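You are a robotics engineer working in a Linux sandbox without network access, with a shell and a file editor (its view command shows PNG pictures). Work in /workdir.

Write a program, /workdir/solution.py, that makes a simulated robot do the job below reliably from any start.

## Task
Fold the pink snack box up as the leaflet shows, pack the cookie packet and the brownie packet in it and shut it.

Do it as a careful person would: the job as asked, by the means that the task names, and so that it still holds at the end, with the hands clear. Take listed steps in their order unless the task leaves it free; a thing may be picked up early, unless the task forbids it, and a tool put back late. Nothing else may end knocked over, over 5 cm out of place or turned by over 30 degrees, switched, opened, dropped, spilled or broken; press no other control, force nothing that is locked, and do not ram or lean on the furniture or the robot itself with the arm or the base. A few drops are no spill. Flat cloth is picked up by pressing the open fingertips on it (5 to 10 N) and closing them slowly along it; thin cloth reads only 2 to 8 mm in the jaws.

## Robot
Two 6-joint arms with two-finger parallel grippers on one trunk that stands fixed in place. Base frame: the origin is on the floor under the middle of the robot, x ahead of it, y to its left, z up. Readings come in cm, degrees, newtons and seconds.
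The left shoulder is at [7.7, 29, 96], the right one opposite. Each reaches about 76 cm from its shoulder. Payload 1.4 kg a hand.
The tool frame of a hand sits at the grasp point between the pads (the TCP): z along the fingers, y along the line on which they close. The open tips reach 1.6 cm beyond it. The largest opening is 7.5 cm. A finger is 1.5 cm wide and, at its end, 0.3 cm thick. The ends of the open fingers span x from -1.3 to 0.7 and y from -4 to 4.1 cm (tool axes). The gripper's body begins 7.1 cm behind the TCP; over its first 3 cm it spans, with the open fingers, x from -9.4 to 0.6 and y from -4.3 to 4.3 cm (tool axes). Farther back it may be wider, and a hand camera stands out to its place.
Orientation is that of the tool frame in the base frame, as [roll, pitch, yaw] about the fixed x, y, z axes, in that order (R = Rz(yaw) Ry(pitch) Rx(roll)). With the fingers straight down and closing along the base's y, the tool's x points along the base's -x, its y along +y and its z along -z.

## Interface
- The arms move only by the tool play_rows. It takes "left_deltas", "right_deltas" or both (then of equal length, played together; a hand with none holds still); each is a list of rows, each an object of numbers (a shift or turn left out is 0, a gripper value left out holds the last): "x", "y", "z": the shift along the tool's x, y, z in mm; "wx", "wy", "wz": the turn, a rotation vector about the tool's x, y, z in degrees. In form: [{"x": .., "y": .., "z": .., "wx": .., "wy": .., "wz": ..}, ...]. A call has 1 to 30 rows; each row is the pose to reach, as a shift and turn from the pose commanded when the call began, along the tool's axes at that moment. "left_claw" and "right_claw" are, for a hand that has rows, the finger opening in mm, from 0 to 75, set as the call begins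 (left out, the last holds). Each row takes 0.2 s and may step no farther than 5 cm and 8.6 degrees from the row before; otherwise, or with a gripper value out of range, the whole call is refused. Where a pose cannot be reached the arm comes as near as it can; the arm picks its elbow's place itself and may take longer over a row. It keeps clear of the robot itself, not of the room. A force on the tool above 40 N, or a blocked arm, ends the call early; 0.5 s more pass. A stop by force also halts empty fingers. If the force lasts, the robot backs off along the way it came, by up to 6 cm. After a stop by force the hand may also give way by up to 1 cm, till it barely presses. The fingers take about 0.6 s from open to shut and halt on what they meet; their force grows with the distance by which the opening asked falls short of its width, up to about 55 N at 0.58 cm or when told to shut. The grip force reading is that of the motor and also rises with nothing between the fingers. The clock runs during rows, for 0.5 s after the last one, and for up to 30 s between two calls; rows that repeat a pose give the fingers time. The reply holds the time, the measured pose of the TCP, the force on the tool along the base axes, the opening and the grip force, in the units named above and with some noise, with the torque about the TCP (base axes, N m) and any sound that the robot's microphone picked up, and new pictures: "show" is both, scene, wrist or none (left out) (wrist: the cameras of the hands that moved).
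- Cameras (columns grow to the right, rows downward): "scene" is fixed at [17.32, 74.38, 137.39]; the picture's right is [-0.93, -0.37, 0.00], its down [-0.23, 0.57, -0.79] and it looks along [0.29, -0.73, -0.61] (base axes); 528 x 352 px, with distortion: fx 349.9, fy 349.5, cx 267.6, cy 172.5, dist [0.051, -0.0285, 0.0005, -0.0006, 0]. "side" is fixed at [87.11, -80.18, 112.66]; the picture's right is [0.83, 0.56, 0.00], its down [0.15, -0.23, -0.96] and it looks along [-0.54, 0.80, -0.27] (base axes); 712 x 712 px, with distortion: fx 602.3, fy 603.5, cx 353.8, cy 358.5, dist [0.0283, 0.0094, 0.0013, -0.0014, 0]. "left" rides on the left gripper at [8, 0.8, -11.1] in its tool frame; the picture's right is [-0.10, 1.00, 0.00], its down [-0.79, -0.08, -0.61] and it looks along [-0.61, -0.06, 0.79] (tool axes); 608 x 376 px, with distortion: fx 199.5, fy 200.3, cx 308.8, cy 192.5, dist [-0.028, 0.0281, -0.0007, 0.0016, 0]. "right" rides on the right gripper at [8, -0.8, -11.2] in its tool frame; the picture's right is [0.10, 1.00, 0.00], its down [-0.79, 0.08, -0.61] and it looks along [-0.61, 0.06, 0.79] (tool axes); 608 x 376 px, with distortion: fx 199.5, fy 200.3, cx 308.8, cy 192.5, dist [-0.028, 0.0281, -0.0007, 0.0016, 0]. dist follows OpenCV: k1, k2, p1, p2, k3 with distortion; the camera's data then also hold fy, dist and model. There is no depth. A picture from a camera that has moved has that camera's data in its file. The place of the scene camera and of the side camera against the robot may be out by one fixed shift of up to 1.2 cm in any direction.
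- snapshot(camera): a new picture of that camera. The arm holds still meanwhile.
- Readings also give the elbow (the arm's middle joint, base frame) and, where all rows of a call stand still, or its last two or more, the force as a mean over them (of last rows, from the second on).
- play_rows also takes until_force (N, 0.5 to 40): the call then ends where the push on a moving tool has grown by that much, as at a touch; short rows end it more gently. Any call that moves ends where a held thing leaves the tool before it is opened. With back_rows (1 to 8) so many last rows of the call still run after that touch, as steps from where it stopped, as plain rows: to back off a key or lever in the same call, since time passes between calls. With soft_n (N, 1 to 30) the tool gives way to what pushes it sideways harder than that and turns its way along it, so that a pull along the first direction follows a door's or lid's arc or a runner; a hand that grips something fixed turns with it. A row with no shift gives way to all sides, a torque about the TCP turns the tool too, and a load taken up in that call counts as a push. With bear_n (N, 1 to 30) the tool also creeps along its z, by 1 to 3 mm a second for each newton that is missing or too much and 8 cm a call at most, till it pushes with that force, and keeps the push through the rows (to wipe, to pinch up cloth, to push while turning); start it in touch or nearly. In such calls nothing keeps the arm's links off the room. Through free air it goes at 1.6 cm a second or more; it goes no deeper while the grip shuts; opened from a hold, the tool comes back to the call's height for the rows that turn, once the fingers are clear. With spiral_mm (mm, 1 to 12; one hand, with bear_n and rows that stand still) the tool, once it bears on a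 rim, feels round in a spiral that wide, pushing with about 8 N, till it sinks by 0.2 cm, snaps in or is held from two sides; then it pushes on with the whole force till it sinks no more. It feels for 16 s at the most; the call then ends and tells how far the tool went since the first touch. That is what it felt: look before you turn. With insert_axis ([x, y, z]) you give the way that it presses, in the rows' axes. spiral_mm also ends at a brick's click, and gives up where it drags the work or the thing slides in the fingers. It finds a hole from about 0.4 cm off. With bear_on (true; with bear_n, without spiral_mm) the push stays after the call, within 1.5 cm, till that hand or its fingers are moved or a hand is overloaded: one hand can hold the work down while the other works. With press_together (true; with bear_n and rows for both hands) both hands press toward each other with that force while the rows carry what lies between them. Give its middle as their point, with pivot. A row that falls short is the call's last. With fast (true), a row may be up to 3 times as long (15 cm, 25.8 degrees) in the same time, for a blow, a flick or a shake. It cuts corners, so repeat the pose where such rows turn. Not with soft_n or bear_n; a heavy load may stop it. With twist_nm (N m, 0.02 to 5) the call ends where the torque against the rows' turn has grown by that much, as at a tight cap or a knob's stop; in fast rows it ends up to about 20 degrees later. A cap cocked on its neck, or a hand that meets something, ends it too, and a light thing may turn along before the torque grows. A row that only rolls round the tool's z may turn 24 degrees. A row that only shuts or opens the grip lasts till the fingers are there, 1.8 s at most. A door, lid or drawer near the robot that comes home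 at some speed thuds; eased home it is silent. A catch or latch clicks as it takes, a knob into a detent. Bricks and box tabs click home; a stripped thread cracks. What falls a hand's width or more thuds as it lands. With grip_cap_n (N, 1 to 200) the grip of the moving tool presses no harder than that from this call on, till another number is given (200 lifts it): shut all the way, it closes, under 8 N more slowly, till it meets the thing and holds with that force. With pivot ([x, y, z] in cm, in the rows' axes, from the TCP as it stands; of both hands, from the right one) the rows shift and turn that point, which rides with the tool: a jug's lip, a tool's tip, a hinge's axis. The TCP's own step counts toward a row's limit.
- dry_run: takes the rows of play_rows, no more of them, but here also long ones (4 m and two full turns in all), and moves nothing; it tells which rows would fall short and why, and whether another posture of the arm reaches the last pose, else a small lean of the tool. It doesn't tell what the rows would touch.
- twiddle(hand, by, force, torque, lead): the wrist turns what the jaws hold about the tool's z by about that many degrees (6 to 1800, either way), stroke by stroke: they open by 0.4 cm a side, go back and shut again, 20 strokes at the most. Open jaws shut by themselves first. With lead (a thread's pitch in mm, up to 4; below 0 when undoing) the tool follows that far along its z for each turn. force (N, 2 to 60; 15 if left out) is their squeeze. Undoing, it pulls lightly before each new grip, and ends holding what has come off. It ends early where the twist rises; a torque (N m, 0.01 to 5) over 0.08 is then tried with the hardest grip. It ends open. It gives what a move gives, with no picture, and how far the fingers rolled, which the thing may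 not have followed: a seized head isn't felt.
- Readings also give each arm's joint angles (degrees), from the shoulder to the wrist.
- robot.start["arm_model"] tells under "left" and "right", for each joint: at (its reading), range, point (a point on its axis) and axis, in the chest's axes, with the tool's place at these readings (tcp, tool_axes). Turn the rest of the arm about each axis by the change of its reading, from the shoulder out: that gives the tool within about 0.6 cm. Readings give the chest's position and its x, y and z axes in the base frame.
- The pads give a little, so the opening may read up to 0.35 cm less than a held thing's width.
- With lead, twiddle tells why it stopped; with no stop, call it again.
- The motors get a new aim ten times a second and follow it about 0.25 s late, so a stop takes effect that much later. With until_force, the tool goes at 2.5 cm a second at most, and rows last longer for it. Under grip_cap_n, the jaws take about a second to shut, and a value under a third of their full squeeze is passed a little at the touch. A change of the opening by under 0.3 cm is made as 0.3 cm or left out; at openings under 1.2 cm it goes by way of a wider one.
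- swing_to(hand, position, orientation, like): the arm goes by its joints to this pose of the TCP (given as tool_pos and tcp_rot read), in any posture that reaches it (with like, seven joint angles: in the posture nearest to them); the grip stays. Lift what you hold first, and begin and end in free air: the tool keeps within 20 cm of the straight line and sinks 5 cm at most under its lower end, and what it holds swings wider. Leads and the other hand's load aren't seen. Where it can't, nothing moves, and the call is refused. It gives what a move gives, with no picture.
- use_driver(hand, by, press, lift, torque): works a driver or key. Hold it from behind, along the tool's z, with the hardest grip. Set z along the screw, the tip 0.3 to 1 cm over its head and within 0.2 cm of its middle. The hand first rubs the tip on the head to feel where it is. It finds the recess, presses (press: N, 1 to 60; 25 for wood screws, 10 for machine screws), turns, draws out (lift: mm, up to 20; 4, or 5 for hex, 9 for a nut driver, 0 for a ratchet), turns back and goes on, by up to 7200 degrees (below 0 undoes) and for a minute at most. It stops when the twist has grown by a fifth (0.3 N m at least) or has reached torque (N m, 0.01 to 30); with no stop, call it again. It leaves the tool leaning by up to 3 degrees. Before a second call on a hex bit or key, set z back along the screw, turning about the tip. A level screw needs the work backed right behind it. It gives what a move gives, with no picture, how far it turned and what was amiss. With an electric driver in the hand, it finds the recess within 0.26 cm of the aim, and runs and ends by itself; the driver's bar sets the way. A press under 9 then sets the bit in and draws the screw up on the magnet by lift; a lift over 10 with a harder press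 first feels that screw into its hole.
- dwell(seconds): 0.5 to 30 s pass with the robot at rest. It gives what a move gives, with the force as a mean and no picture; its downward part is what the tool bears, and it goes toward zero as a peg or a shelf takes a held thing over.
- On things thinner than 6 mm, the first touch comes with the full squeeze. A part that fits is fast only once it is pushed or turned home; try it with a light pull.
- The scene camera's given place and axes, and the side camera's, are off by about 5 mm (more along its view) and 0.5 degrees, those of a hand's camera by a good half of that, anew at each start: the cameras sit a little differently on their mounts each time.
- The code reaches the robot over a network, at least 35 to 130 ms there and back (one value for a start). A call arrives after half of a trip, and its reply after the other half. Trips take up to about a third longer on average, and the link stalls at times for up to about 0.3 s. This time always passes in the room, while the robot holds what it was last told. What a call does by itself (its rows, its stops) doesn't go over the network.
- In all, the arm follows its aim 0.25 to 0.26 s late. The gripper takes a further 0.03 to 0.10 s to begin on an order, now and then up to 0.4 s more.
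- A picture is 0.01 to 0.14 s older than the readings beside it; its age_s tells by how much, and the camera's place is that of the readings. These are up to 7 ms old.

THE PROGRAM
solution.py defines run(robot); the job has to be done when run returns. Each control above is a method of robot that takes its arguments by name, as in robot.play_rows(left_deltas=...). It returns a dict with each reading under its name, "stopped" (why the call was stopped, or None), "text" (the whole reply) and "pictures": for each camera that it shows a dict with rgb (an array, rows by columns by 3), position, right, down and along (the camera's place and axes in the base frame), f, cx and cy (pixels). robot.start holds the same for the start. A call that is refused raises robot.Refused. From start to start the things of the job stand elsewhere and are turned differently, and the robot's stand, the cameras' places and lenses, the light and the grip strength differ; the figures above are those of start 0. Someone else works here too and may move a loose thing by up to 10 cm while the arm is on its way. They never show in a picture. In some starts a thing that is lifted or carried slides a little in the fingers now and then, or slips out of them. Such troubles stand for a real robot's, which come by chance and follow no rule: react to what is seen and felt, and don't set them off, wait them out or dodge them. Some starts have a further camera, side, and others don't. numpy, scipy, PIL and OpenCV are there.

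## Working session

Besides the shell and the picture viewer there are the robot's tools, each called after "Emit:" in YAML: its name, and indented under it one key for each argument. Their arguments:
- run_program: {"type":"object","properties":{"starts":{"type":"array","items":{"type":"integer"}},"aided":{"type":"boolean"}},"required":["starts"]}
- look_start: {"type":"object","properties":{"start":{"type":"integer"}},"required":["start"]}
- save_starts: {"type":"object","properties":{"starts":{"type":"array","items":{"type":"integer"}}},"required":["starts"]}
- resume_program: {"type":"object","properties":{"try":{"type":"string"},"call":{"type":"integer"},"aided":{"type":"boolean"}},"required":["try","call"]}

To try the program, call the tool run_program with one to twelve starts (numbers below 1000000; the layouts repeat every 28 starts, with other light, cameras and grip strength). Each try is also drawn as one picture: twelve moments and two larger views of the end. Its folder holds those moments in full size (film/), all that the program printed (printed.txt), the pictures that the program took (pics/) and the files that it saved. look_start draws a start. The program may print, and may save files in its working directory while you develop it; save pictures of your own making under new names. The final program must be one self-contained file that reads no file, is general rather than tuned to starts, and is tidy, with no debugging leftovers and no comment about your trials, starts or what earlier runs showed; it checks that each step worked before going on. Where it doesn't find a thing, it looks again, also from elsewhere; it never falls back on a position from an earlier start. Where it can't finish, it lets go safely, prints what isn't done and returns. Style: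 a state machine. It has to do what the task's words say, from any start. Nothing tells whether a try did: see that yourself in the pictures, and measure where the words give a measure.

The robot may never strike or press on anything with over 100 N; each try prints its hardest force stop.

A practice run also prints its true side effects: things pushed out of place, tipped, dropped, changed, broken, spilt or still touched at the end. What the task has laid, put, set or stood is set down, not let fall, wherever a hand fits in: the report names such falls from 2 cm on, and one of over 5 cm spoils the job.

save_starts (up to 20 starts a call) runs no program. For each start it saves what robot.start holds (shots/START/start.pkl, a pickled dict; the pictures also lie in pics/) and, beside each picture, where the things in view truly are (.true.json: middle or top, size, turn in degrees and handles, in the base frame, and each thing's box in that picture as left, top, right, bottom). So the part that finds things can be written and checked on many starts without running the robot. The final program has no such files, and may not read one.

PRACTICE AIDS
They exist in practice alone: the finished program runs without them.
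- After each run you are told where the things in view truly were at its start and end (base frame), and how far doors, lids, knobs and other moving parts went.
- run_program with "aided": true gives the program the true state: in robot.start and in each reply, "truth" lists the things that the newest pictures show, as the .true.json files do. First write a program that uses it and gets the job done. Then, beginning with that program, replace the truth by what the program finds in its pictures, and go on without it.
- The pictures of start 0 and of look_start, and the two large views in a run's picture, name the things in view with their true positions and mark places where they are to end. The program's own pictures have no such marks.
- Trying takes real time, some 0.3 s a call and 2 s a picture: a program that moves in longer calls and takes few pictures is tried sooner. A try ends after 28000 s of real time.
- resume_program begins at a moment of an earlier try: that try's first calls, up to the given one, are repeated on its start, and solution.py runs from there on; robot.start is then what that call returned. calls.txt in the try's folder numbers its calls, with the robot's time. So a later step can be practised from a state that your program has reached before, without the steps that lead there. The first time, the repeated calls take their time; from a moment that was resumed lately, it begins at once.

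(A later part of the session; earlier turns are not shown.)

```bash
cd /workdir && cat src/model.py src/kin.py
```

```text
# ---------------------------------------------------------------- the box
# Box frame: x along the long walls, y toward the lid, z up from the table; cm.
CARD = 0.26
HALF_X, HALF_Y, WALL = 8.83, 6.15, 5.33


def _mirror(points):
    return [(-x, y) for x, y in points[::-1]]


def _panels():
    """name: (parent, point on the crease, axis of the fold, outline on the flat blank)."""
    arc = [(math.cos(a), -11.48 + math.sin(a)) for a in np.radians([180, 135, 90, 45, 0])]
    tuck = [(7.33, 23.45), (7.33, 26.2), (6.8, 27.4), (5.6, 27.95)]
    P = {'base': (None, (0, 0), (1, 0), [(-8.83, -6.15), (8.83, -6.15), (8.83, 6.15), (-8.83, 6.15)]),
         'front': ('base', (0, -6.15), (-1, 0),
                   [(-8.5, -11.48)] + arc + [(8.5, -11.48), (8.5, -6.15), (-8.5, -6.15)]),
         'back': ('base', (0, 6.15), (1, 0), [(-8.5, 6.15), (8.5, 6.15), (8.5, 11.48), (-8.5, 11.48)]),
         'lid': ('back', (0, 11.48), (1, 0), [(-7.69, 11.48), (7.69, 11.48), (7.69, 23.45), (-7.69, 23.45)]),
         'tuck': ('lid', (0, 23.45), (1, 0), tuck + _mirror(tuck))}
    ear = [(8.5, 6.5), (13.8, 6.5), (14.2, 6.9), (14.2, 9.7), (11.7, 11.08), (8.5, 11.3)]
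    inner = [(14.81, -5.95), (19.9, -5.68), (19.9, -4.4), (20.17, -4.2), (20.17, -2.3), (19.9, -2.1)]
    wing = [(7.69, 11.7), (8.5, 11.8), (9.2, 12.2), (10.2, 13.27), (11.25, 14.85), (12.12, 16.75),
            (12.12, 21.25), (7.69, 22.8)]
    for s, sign in (('R', 1), ('L', -1)):
        for name, parent, x, outline in (
                ('ear_f', 'front', 8.5, [(a, -b) for a, b in ear[::-1]]),
                ('ear_b', 'back', 8.5, ear),
                ('outer', 'base', 8.83, [(8.83, -6.28), (14.14, -6.28), (14.14, 6.28), (8.83, 6.28)]),
                ('top', 'outer' + s, 14.14, [(14.14, -5.98), (14.81, -5.98), (14.81, 5.98), (14.14, 5.98)]),
                ('inner', 'top' + s, 14.81, inner + [(a, -b) for a, b in inner[::-1]]),
                ('wing', 'lid', 7.69, wing)):
            P[name + s] = (parent, (sign * x, 0), (0, -sign), outline if sign > 0 else _mirror(outline))
    return P


PANELS = _panels()
NAMES = list(PANELS)
HINGES = NAMES[1:]
PARENT = [-1] + [NAMES.index(PANELS[n][0]) for n in HINGES]
PIVOT = np.array([[*PANELS[n][1], CARD / 2] for n in NAMES])
AXIS = np.array([[*PANELS[n][2], 0.0] for n in NAMES])
OUTLINE = [np.array(PANELS[n][3], float) for n in NAMES]
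CARRIES = np.eye(len(NAMES), dtype=bool)
for _k in range(1, len(NAMES)):
    CARRIES[:, _k] |= CARRIES[:, PARENT[_k]]


def panel_frames(B, angles):
    """For each panel, the map from the flat blank to where the panel is."""
    frames = [B]
    for k in range(1, len(NAMES)):
        R = rot(AXIS[k], angles[k - 1])
        frames.append(frames[PARENT[k]] @ pose(R, PIVOT[k] - R @ PIVOT[k]))
    return np.array(frames)


def fold_state(**angles):
    return np.array([float(angles.get(n, angles.get(n[:-1], 0.0))) for n in HINGES])


def inside(outline, P):
    a, b = outline, np.roll(outline, -1, 0)
    x, y = P[:, :1], P[:, 1:2]
    crosses = (a[:, 1] > y) != (b[:, 1] > y)
    at = a[:, 0] + (y - a[:, 1]) * (b[:, 0] - a[:, 0]) / (b[:, 1] - a[:, 1] + 1e-12)
    return (crosses & (x < at)).sum(1) % 2 == 1


def _edge_points(spacing=0.45):
    """Points on the panels' rims: panel, place, outward normal, and the panel joined there (-1: cut edge)."""
    rows = []
    slots = [np.array([(x - 0.22, y - 1.2), (x - 0.22, y + 1.2), (x + 0.22, y + 1.2), (x + 0.22, y - 1.2)])
             for x in (-8.13, 8.13) for y in (-3.25, 3.25)]
    for k, outline in list(enumerate(OUTLINE)) + [(0, s) for s in slots]:
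        for a, b in zip(outline, np.roll(outline, -1, 0)):
            length = np.linalg.norm(b - a)
            if length < 0.9:
                continue
            n = np.array([b[1] - a[1], a[0] - b[0]]) / length
            for s in np.linspace(0.3, length - 0.3, max(2, int(length / spacing))):
                p = a + (b - a) * s / length
                joined = [j for j in range(len(NAMES)) if (PARENT[j] == k or PARENT[k] == j)
                          and inside(OUTLINE[j], (p + 0.05 * n)[None])[0]]
                near = any(inside(OUTLINE[j], (p + 0.3 * n)[None])[0] for j in range(len(NAMES)) if j != k)
                if joined and PARENT[k] == joined[0]:
                    continue
                rows.append([k, *p, CARD / 2, *n, 0, joined[0] if joined else -1, near, not any(outline is o for o in OUTLINE)])
    rows = np.array(rows, float)
    return rows[:, 0].astype(int), rows[:, 1:4], rows[:, 4:7], rows[:, 7].astype(int), rows[:, 9] > 0


RIM_PANEL, RIM_POINT, RIM_NORMAL, RIM_JOINED, RIM_SLOT = _edge_points()


def _face_points():
    """Points on the panels' faces, just inside their rims: panel and place."""
    keep = np.nonzero(~RIM_SLOT)[0][::3]
    return RIM_PANEL[keep], RIM_POINT[keep] - 0.3 * RIM_NORMAL[keep]


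FACE_PANEL, FACE_POINT = _face_points()


def first_hit(frames, eye, targets):
    """Along the rays from the eye through the targets: the first panel met, and at what share of the way."""
    share = np.full(len(targets), np.inf)
    panel = np.full(len(targets), -1)
    for k, F in enumerate(frames):
        e = (eye - F[:3, 3]) @ F[:3, :3]
        d = (targets - eye) @ F[:3, :3]
        for z in (0.0, CARD):
            s = (z - e[2]) / np.where(np.abs(d[:, 2]) < 1e-9, 1e-9, d[:, 2])
            P = e[:2] + d[:, :2] * s[:, None]
            i = np.nonzero((s > 0) & (s < share) & (P > OUTLINE[k].min(0)).all(1) & (P < OUTLINE[k].max(0)).all(1))[0]
            i = i[inside(OUTLINE[k], P[i])]
            share[i], panel[i] = s[i], k
    return panel, share


def _fences():
    """For each panel, the lines (normal, offset) of its convex hull, padded to one length."""
    fences = []
    for outline in OUTLINE:
        a = cv2.convexHull(outline.astype(np.float32))[:, 0].astype(float)
        n = (np.roll(a, -1, 0) - a)[:, ::-1] * (1, -1)
        n *= np.sign(((a - a.mean(0)) * n).sum(1))[:, None] / np.linalg.norm(n, axis=1, keepdims=True)
        fences.append(np.resize(np.c_[n, -(a * n).sum(1)], (12, 3)))
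    return np.array(fences)


FENCES = _fences()


def panel_gaps(frames, balls):
    """The gap between each panel and each ball; the least one if several sets of frames are given."""
    frames = np.reshape(frames, (-1, len(NAMES), 4, 4))
    P = frames[..., :3, :3].swapaxes(-1, -2) @ (balls[:, :3].T - frames[..., :3, 3:])
    beside = (FENCES[..., :2] @ P[..., :2, :] + FENCES[..., 2:]).max(-2)
    return np.hypot(np.maximum(beside, 0), P[..., 2, :] - CARD / 2).min(0) - CARD / 2 - balls[:, 3]


# ---------------------------------------------------------------- the packets
SNACKS = ('cookie', 'brownie')
SNACK_OUTLINE = np.array([(-2.6, -5.0), (2.6, -5.0), (2.6, 5.0), (-2.6, 5.0)])
SNACK_BALLS = np.array([(x, y, 0, 1.2) for x in (-1.5, 1.5) for y in (-3.9, -1.3, 1.3, 3.9)])
SNACK_MIDDLE, BOARD = 1.05, 0.6


def carried(T, balls):
    return np.c_[apply(T, balls[:, :3]), balls[:, 3]]


# ---------------------------------------------------------------- the hand
FINGER_BALLS, CAMERA_RADIUS = 48, 1.7


@functools.lru_cache(None)
def hand_balls(opening):
    """Balls (x, y, z, radius in the tool frame) that cover the fingers, the gripper and its camera."""
    balls = []
    for sign in (-1, 1):
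        for z, xs, r in ((1.4, (0.4, -0.4), 0.22), (0.7, (0.45, -0.2, -0.8), 0.25), (0.0, (0.5, -0.4, -1.2), 0.28),
                         (-0.8, (0.55, -0.5, -1.6), 0.38), (-1.8, (0.5, -0.8, -2.0), 0.6),
                         (-3.0, (0.3, -1.2, -2.6), 0.85), (-4.4, (0.1, -1.8, -3.7), 1.15),
                         (-5.8, (0.0, -2.5, -5.0, -7.5), 1.2)):
            balls += [(x, sign * (opening / 2 + r), z, r) for x in xs]
    balls += [(x, y, -7.9, 1.6) for x in (-0.6, -3.1, -5.7, -8.2) for y in (-3.3, -1.1, 1.1, 3.3)]
    balls += [(-4.4, 0, z, 3.4) for z in (-11, -14, -16.7)]
    balls += [(x, 0, -11.5, 0.8) for x in (0.5, 2.5, 4.5, 6.3)] + [(8.2, 0, -11.4, CAMERA_RADIUS)]
    return np.array(balls)


def arm_balls(side, T, opening):
    """The hand's balls and those of the arm's links, in the base frame."""
    hand = hand_balls(round(float(opening), 1))
    S, E, P, W = solve_arm(side, T)[2]
    links = [(*(W + (P - W) * s), 3.8) for s in (0.5, 1.0)]
    links += [(*(P + (E - P) * s), 3.8) for s in np.linspace(0.15, 1, 7)]
    links += [(*(E + (S - E) * s), 4.5) for s in np.linspace(0.15, 1, 6)]
    return np.vstack([carried(T, hand), links])
import collections
import functools
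import itertools
import math
import operator
import time

import cv2
import numpy as np
from scipy.spatial.distance import cdist
from scipy.spatial.transform import Rotation

UP = np.array([0.0, 0.0, 1.0])


def unit(v):
    v = np.asarray(v, float)
    return v / np.linalg.norm(v)


def cos(deg):
    return math.cos(math.radians(deg))


def sin(deg):
    return math.sin(math.radians(deg))


def cross(a, b):
    return np.array([a[1] * b[2] - a[2] * b[1], a[2] * b[0] - a[0] * b[2], a[0] * b[1] - a[1] * b[0]])


def grid(*axes):
    return np.stack(np.meshgrid(*axes), -1).reshape(-1, len(axes)).astype(float)


def rot(axis, deg):
    return Rotation.from_rotvec(unit(axis) * math.radians(deg)).as_matrix()


def pose(R=None, p=(0, 0, 0)):
    T = np.eye(4)
    if R is not None:
        T[:3, :3] = R
    T[:3, 3] = p
    return T


def inv(T):
    return pose(T[:3, :3].T, -T[:3, :3].T @ T[:3, 3])


def apply(T, P):
    return np.asarray(P, float) @ T[:3, :3].T + T[:3, 3]


def turn_of(R):
    return np.degrees(Rotation.from_matrix(R).as_rotvec())


def from_turn(w):
    return Rotation.from_rotvec(np.radians(w)).as_matrix()


def aim(z, x):
    """Tool axes with the fingers along z and the camera side as near to x as may be."""
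    z = unit(z)
    x = unit(np.asarray(x, float) - z * np.dot(x, z))
    return np.column_stack([x, cross(z, x), z])


def blend(A, B, s):
    R = A[:3, :3] @ from_turn(s * turn_of(A[:3, :3].T @ B[:3, :3]))
    return pose(R, A[:3, 3] + s * (B[:3, 3] - A[:3, 3]))


BASE = {'left': np.array([6.0, 30.0, 96.0]), 'right': np.array([6.0, -30.0, 96.0])}
UPPER, FORE, FORE_BEND, LINK4, LINK6, TOOL_OFF = 26.4, 25.22, 13.77, 7.4, 16.65, 4.4
LIMITS = np.array([[-148, 173], [-88, 118], [2, 175], [-88, 88], [2, 178], [-118, 118]], float)


def solve_arm(side, T):
    """Joint angles (base, shoulder, elbow, pitch, swing, roll), the spare reach and the link points."""
    x, z, p = T[:3, 0], T[:3, 2], T[:3, 3]
    W = p - TOOL_OFF * x - LINK6 * z - BASE[side]
    a = math.atan2(W[1], W[0])
    r = np.array([math.cos(a), math.sin(a), 0.0])
    n = np.array([-r[1], r[0], 0.0])
    swing = math.asin(np.clip(z @ n, -1, 1))
    dip = math.atan2(-z[2], z @ r)
    d = math.cos(dip) * r - math.sin(dip) * UP
    P = W - LINK4 * d - 2.0 * r
    u, v = P @ r, P[2]
    L = math.hypot(u, v)
    spare = UPPER + FORE - L
    c = np.clip((L * L - UPPER ** 2 - FORE ** 2) / (2 * UPPER * FORE), -1, 1)
    bend = math.acos(c)
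    lean = math.atan2(u, v) - math.atan2(FORE * math.sin(bend), UPPER + FORE * c)
    q2, q3 = math.degrees(lean), math.degrees(bend) + FORE_BEND
    q4 = math.degrees(dip) + 90 - q2 - q3
    x0 = cross(n, d)
    q6 = math.degrees(math.atan2(cross(x0, x) @ z, x0 @ x))
    q = np.array([math.degrees(a), q2, q3, q4, 90 + math.degrees(swing), q6])
    S = BASE[side] + 2.0 * r
    elbow = S + UPPER * (math.sin(lean) * r + math.cos(lean) * UP)
    return q, spare, np.array([S, elbow, S + P, BASE[side] + W])


def forward(side, q):
    """Tool pose at these joint angles, and the Jacobian there (metres and radians)."""
    a, q2, q3, q4, q5, q6 = np.radians(q)
    r = np.array([math.cos(a), math.sin(a), 0.0])
    n = np.array([-r[1], r[0], 0.0])
    S = BASE[side] + 2.0 * r
    E = S + UPPER * (math.sin(q2) * r + math.cos(q2) * UP)
    b = q2 + q3 - math.radians(FORE_BEND)
    P = E + FORE * (math.sin(b) * r + math.cos(b) * UP)
    dip = q2 + q3 + q4 - math.pi / 2
    d = math.cos(dip) * r - math.sin(dip) * UP
    W = P + LINK4 * d
    z = math.sin(q5) * d - math.cos(q5) * n
    x0 = cross(n, d)
    x = math.cos(q6) * x0 + math.sin(q6) * cross(z, x0)
    T = pose(np.column_stack([x, cross(z, x), z]), W + TOOL_OFF * x + LINK6 * z)
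    axes = np.array([UP, n, n, n, -x0, z])
    points = np.array([BASE[side], S, E, P, W, W])
    return T, np.vstack([np.cross(axes, T[:3, 3] - points).T / 100, axes.T])


def slack(side, T):
    """How far the pose is from the arm's limits, in degrees (below 0: out of reach)."""
    q, spare, _ = solve_arm(side, T)
    m = min((q - LIMITS[:, 0]).min(), (LIMITS[:, 1] - q).min())
    return min(m, (spare - 0.3) * 10)


def read_pose(reply, side):
    R = Rotation.from_euler('xyz', reply[side + '_tcp_rot'], degrees=True).as_matrix()
    return pose(R, reply[side + '_tool_pos'])
```

```bash
cd /workdir && cat src/arm.py
```

```text
# ---------------------------------------------------------------- moving
STIFFNESS = np.array([80.0, 80.0, 80.0, 10.0, 10.0, 10.0]) * math.pi / 180    # N m per degree
FRICTION = np.array([0.3, 0.95, 0.85, 0.8, 0.72, 0.75])                       # degrees of lag
SWEEP = np.array([1.0, 1.0, 0.8, 0.5, 0.4, 0.25])                             # how far each joint carries the hand
TIP = np.array([0.0, 0.0, 1.6])
OTHER = {'left': 'right', 'right': 'left'}
NO_BALLS = np.zeros((0, 4))
SHELF_X, SHELF_Z = 16.7, 86.2
ROOM = np.r_[np.clip(0.16 * (1.2 - hand_balls(0.0)[:, 2]), 0, 1.8), [2.0] * 15]


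def shelf_gaps(balls):
    """The gaps between an arm's balls and the beam that the arms stand on."""
    P = balls[:, :3]
    gaps = np.hypot(np.maximum(P[:, 0] - SHELF_X, 0), np.maximum(np.abs(P[:, 2] - SHELF_Z) - 5.3, 0)) - balls[:, 3]
    gaps[-5:] = np.inf
    return gaps


def berth(balls):
    """The robot keeps its other arm this much farther from a hand's camera than from the rest."""
    return 1.3 * (balls[:, 3] == CAMERA_RADIUS)


class Step:
    """A pose to pass through, with the force that the fingertips are to exert there."""

    def __init__(self, T, force=(0, 0, 0), at=TIP):
        self.T, self.force, self.at = T, np.array(force, float), np.array(at, float)

    def moved(self, shift):
        return Step(pose(None, shift) @ self.T, self.force, self.at)

    def back(self, distance):
        return Step(self.T @ pose(None, (0, 0, -distance)), at=self.at)

    def pushing(self, force):
        return Step(self.T, force, self.at)

    def toward(self, other, s):
        at = other.at
        A, B = self.T @ pose(None, at), other.T @ pose(None, at)
        return Step(blend(A, B, s) @ pose(None, -at), self.force + s * (other.force - self.force), at)


def as_step(step):
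    return step if isinstance(step, Step) else Step(step)


class Arm:
    """Turns true poses and forces into commands for a soft arm with joint friction."""

    def __init__(self, side, world, start):
        self.side, self.world = side, world
        self.command = read_pose(start, side)
        self.joints = solve_arm(side, self.command)[0]
        self.opening = start[side + '_gripper_width']
        self.way, self.learnt = np.zeros(6), np.zeros((2, 6))
        self.nudge, self.nudged_at = np.zeros(6), self.joints
        self.wanted = self.joints
        self.goal = Step(self.pose())
        self.load = NO_BALLS
        self.in_step = False

    def ordered(self, step):
        """The joint angles that would be ordered for this step, and the reach that it leaves to spare."""
        q, spare, _ = solve_arm(self.side, step.T)
        q = q - self.world.x[World.OFFSET[self.side]]
        return q + self.give(q, step) if step.force.any() else q, spare

    def strain(self, step):
        """0 for a step well within the arm's limits, over 3 for one beyond them."""
        q, spare = self.ordered(as_step(step))
        room = min((q - LIMITS[:, 0]).min(), (LIMITS[:, 1] - q).min(), (q[2] - 28) * 0.7, spare * 12)
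        return (max(11 - room, 0) / 5) ** 2

    def faded(self, joints):
        """The part of the last picture's correction that still holds at these joint angles."""
        return self.nudge * math.exp(-np.sum(((joints - self.nudged_at) / 40.0) ** 2))

    def local(self, joints):
        M = shifted(self.world.lens[self.side], self.world.x[World.MOUNT[self.side]])
        return shifted(M, self.faded(joints)) @ inv(M)

    def pose(self):
        return forward(self.side, self.joints + self.world.x[World.OFFSET[self.side]])[0] @ self.local(self.joints)

    def balls(self):
        return np.vstack([arm_balls(self.side, self.pose(), self.opening), carried(self.pose(), self.load)])

    def joints_for(self, T):
        offset = self.world.x[World.OFFSET[self.side]]
        q = solve_arm(self.side, T)[0] - offset
        return solve_arm(self.side, T @ inv(self.local(q)))[0] - offset

    def give(self, q, step):
        T, J = forward(self.side, q)
        return J.T @ np.r_[step.force, np.cross(T[:3, :3] @ step.at / 100, step.force)] / STIFFNESS

    def lag(self, q):
        """How far each joint stays behind its command, by the way that it last went."""
        T = forward(self.side, q)[0]
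        load = np.linalg.norm((apply(T, (-TOOL_OFF, 0, -LINK6)) - BASE[self.side])[:2]) - 30
        band = FRICTION + (0, 0.037 * load, 0, 0, 0, 0)
        up, down = band + self.learnt[0], self.learnt[1] - band
        return (up + down) / 2 + self.way * (up - down) / 2 - (0, 0.1 + 0.012 * load, 0, 0, 0, 0)

    def plan(self, steps):
        commands = []
        for step in steps:
            q = self.joints_for(step.T)
            self.way = np.clip(self.way + 10 * (q - self.wanted), -1, 1)
            self.wanted, self.goal = q, step
            aimed = np.clip(q + self.lag(q) + self.give(q, step), LIMITS[:, 0] + 0.5, LIMITS[:, 1] - 0.5)
            commands.append(forward(self.side, aimed)[0])
        return commands

    def rows(self, commands):
        back, rows = inv(self.command), []
        for T in commands:
            D = back @ T
            rows.append(dict(zip(('x', 'y', 'z', 'wx', 'wy', 'wz'), map(float, np.r_[D[:3, 3] * 10, turn_of(D[:3, :3])]))))
        self.command = commands[-1]
        return rows

    def learn(self):
        """In free air, what is left between the wanted and the reached joint angles is friction."""
        error = self.wanted - self.joints
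        self.learnt = np.clip(self.learnt + 0.8 * error * np.array([self.way > 0.8, self.way < -0.8]), -0.8, 0.8)

    def anchor(self):
        """Take the place that the hand has got to as the place that it was sent to."""
        self.goal = Step(self.pose(), self.goal.force, self.goal.at)
        self.wanted = self.joints_for(self.goal.T)

    def force(self):
        """The force that the fingertips exert, from how far the joints stand off their command."""
        T, J = forward(self.side, self.joints)
        off = solve_arm(self.side, self.command)[0] - self.joints - self.lag(self.joints)
        lever = T[:3, :3] @ self.goal.at / 100
        A = (J[:3] + np.cross(J[3:].T, lever).T).T / STIFFNESS[:, None]
        return np.linalg.lstsq(A, off, rcond=None)[0]


class Rig:
    """The robot's two arms and cameras, and what has been seen with them."""

    def __init__(self, robot):
        self.robot, self.reply = robot, robot.start
        self.world = World(robot.start)
        self.arms = {s: Arm(s, self.world, robot.start) for s in BASE}
        self.things, self.clicks = NO_BALLS, 0

    def take(self, reply):
        self.reply = reply
        self.clicks += reply['text'].count('click')
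        for side, arm in self.arms.items():
            arm.joints = solve_arm(side, read_pose(reply, side))[0]
            arm.opening = reply[side + '_gripper_width']
        return reply

    def swing(self, side, T):
        arm = self.arms[side]
        q = arm.joints_for(T)
        C = forward(side, q)[0]
        angles = Rotation.from_matrix(C[:3, :3]).as_euler('xyz', degrees=True)
        self.take(self.robot.swing_to(hand=side, position=C[:3, 3].tolist(), orientation=angles.tolist()))
        arm.command, arm.goal, arm.wanted, arm.in_step = C, Step(T), arm.joints, True
        arm.way = np.clip((q - arm.joints) / FRICTION, -1, 1)

    def move(self, paths, speed=12.0, turn=30.0, claws=None, rest=1, **options):
        """Lead the hands through these steps together; speed in cm and turn in degrees a second."""
        claws = claws or {}
        paths = {s: [as_step(p) for p in (path if isinstance(path, list) else [path])]
                 for s, path in paths.items()}
        for side in claws:
            paths.setdefault(side, [self.arms[side].goal])
        count = max(len(p) for p in paths.values())
        paths = {s: [self.arms[s].goal] + p + [p[-1]] * (count - len(p)) for s, p in paths.items()}
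        shares = [max(max(np.linalg.norm(apply(p[i].T, TIP) - apply(p[i + 1].T, TIP)) / speed,
                          np.linalg.norm(turn_of(p[i].T[:3, :3].T @ p[i + 1].T[:3, :3])) / turn,
                          np.linalg.norm(p[i].force - p[i + 1].force) / 15, 1e-3) for p in paths.values()) / 0.2
                  for i in range(count)]
        ends = np.r_[0, np.cumsum(shares)]
        marks = np.interp(np.linspace(0, ends[-1], math.ceil(ends[-1]) + 1)[1:], ends, np.arange(count + 1))
        parts = [(min(int(m), count - 1), m - min(int(m), count - 1)) for m in marks] + [(count - 1, 1.0)] * rest
        commands = {s: self.arms[s].plan([p[i].toward(p[i + 1], k) for i, k in parts]) for s, p in paths.items()}
        return self.play(commands, claws, **options)

    def play(self, commands, claws, **options):
        dense = {s: [] for s in commands}
        for i in range(len(next(iter(commands.values())))):
            last = {s: dense[s][-1] if i else self.arms[s].command for s in commands}
            n = max(math.ceil(max(np.linalg.norm(last[s][:3, 3] - c[i][:3, 3]) / 4.8,
                                  np.linalg.norm(turn_of(last[s][:3, :3].T @ c[i][:3, :3])) / 8.3, 0.1))
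                    for s, c in commands.items())
            for s, c in commands.items():
                dense[s] += [blend(last[s], c[i], (k + 1) / n) for k in range(n)]
        for k in range(0, len(next(iter(dense.values()))), 30):
            call = {s + '_deltas': self.arms[s].rows(c[k:k + 30]) for s, c in dense.items()}
            call.update({s + '_claw': float(np.clip(w * 10, 0, 75)) for s, w in claws.items()})
            reply = self.take(self.robot.play_rows(**call, **options))
            if reply['stopped'] or 'out of reach' in reply['text']:
                for side in BASE if reply['stopped'] else commands:
                    arm = self.arms[side]
                    arm.command = forward(side, arm.joints + (0 if reply['stopped'] else arm.lag(arm.joints)))[0]
                    arm.wanted, arm.goal, arm.in_step = arm.joints, Step(arm.pose(), at=arm.goal.at), False
                return False
        return True

    def insist(self, paths, speed=12.0, rest=1, **options):
        """Move, and go on where the move stops only because card has slid between the fingers."""
        goals = {side: arm.goal for side, arm in self.arms.items()}
        goals.update({side: path[-1] if isinstance(path, list) else path for side, path in paths.items()})
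        done = self.move(paths, speed, rest=rest, **options)
        for _ in range(3):
            if not done and 'held thing' in (self.reply['stopped'] or ''):
                done = self.move(goals, speed, rest=rest)
        return done

    def miss(self, side):
        arm = self.arms[side]
        return apply(arm.goal.T, arm.goal.at) - apply(arm.pose(), arm.goal.at)

    def settle(self, side, within=0.12, tries=3):
        """In free air: correct the command until the fingertips are where they should be."""
        arm = self.arms[side]
        for _ in range(tries):
            arm.learn()
            if np.linalg.norm(self.miss(side)) < within:
                break
            error = arm.joints_for(arm.goal.T) - arm.joints
            arm.way = np.where(np.abs(error) > 0.12, np.sign(error), 0.7 * arm.way)
            self.play({side: arm.plan([arm.goal] * 2)}, {})

    def touch(self, side, step, way=-UP):
        """Go to this step and on along the way until the fingertips stop. Gives how far past it they got."""
        arm, reached = self.arms[side], []
        for depth in np.arange(0.45, 2.5, 0.45):
            self.move({side: step.moved(way * depth)}, speed=2.5)
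            reached.append((apply(arm.pose(), step.at) - apply(step.T, step.at)) @ way)
            if len(reached) > 1 and reached[-1] - reached[-2] < 0.2:
                break
        arm.goal = step.moved(way * reached[-1])
        arm.wanted = arm.joints_for(arm.goal.T)
        return reached[-1]

    def room(self, balls, frames, other):
        """For each ball, the gap to the card, the table, the packets and the other arm."""
        other = np.vstack([other + np.outer(berth(other), (0, 0, 0, 1)), self.things])
        near = cdist(balls[:, :3], other[:, :3]) - other[:, 3] - 1.0
        near[:, :len(other) - len(self.things)] -= berth(balls)[:, None]
        fixed = np.minimum(balls[:, 2] - self.world.x[World.TABLE], near.min(1)) - balls[:, 3]
        return np.minimum(fixed, panel_gaps(frames, balls).min(0))

    def gaps(self, side, step, opening, frames, other):
        """For each ball of the arm at this step, the gap to the nearest thing."""
        step = as_step(step)
        balls = arm_balls(side, step.T, opening)
        shelf = shelf_gaps(balls)
        if shelf.min() < 4 + np.linalg.norm(step.force) / 2:
            shelf = shelf_gaps(arm_balls(side, forward(side, self.arms[side].ordered(step)[0])[0], opening))
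        return np.minimum(shelf, self.room(balls, frames, other))

    def trouble(self, side, step, opening, frames, other):
        """How near this step comes to a collision or to the arm's limits; 0 where there is room."""
        lack = np.maximum(ROOM - self.gaps(side, step, opening, frames, other), 0)
        return float((lack ** 2).max() + 0.05 * (lack ** 2).sum()) + self.arms[side].strain(step)

    def route(self, side, T, opening):
        """Joint angles on a short way to this pose that keeps clear of everything."""
        arm, frames = self.arms[side], self.world.frames()
        other = self.arms[OTHER[side]].balls()
        a, b = solve_arm(side, arm.goal.T)[0], solve_arm(side, T)[0]

        def gaps(q):
            T = forward(side, q)[0]
            own = self.gaps(side, T, opening, frames, other)
            return np.r_[own, self.room(carried(T, arm.load), frames, other)] if len(arm.load) else own
        ends = gaps(a), gaps(b)

        def lack(q):
            need = np.minimum(ends[0] + 0.06 * np.abs(q - a).max(), ends[1] + 0.06 * np.abs(q - b).max())
            return (np.minimum(need, 2.2) - 0.2 - gaps(q)).max()

        def dense(path):
            return [p + (q - p) * s for p, q in zip(path, path[1:])
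                    for s in np.linspace(0, 1, int(np.abs((q - p) * SWEEP).max() / 2.5) + 2)[1:]]

        random, paths = np.random.default_rng(0), [[a, b]]
        for k in range(500):
            size = random.uniform(0.2, 1.5)
            shift = size * (random.normal(0, 1, 6) * (9, 6, 8, 14, 14, 10) - (0, 12, 0, 0, 0, 0))
            shares = [random.random()] if k % 2 else [0.3 * random.random(), 1 - 0.3 * random.random()]
            vias = [a + s * (b - a) + shift + size * random.normal(0, 4, 6) for s in shares]
            paths.append([a, *np.clip(vias, LIMITS[:, 0] + 3, LIMITS[:, 1] - 3), b])
        paths.sort(key=lambda path: np.linalg.norm(np.diff(path, axis=0) * SWEEP, axis=1).sum())
        best, least = paths[0], np.inf
        for path in paths:
            points, worst = path[1:-1] + list(random.permutation(dense(path))), 0.0
            for q in points:
                worst = max(worst, lack(q))
                if worst >= least:
                    break
            else:
                best, least = path, worst
                if least <= 0:
                    break
        if least > 0: print('route', side, 'lack', round(least, 2))  #D
        return dense(best)

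    def travel(self, side, goal, opening=None):
        """Bring the hand to this step through free air."""
        goal = as_step(goal)
        arm = self.arms[side]
        for _ in range(2):
            if not arm.in_step:
                self.swing(side, arm.goal.T)
            route = self.route(side, goal.T, max(opening or 0, arm.opening))
            path = [Step(forward(side, q)[0], at=goal.at) for q in route[:-1]] + [goal]
            if self.move({side: path}, speed=18, turn=40, claws=None if opening is None else {side: opening}):
                return True
        return False

    def balls(self):
        return np.vstack([arm.balls() for arm in self.arms.values()])

    def view(self, camera):
        view = View(camera, self.robot.snapshot(camera=camera)['pictures'][camera])
        if camera in BASE:
            arm = self.arms[camera]
            view.joints = arm.joints = solve_arm(camera, view.given @ inv(self.world.lens[camera]))[0]
            view.nudge = arm.faded(arm.joints)
        view.balls = self.balls()
        return view

    def adopt(self, fit, views):
        self.world.accept(fit, views)
        for view in views:
            if view.name in BASE:
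                self.arms[view.name].nudge, self.arms[view.name].nudged_at = view.nudge, view.joints

    def look(self, *cameras, otherwise=()):
        """Take pictures and fit the estimate to them, starting from it and from each of these other states."""
        views, world = [self.view(c) for c in cameras], self.world
        for view in views:
            if view.name in BASE:
                world.fit_tips(view, self.arms[view.name].opening)
        fit = world.recognise(views, otherwise)
        if fit['share'] > 0.5:
            self.adopt(fit, views)
        return fit, views
```

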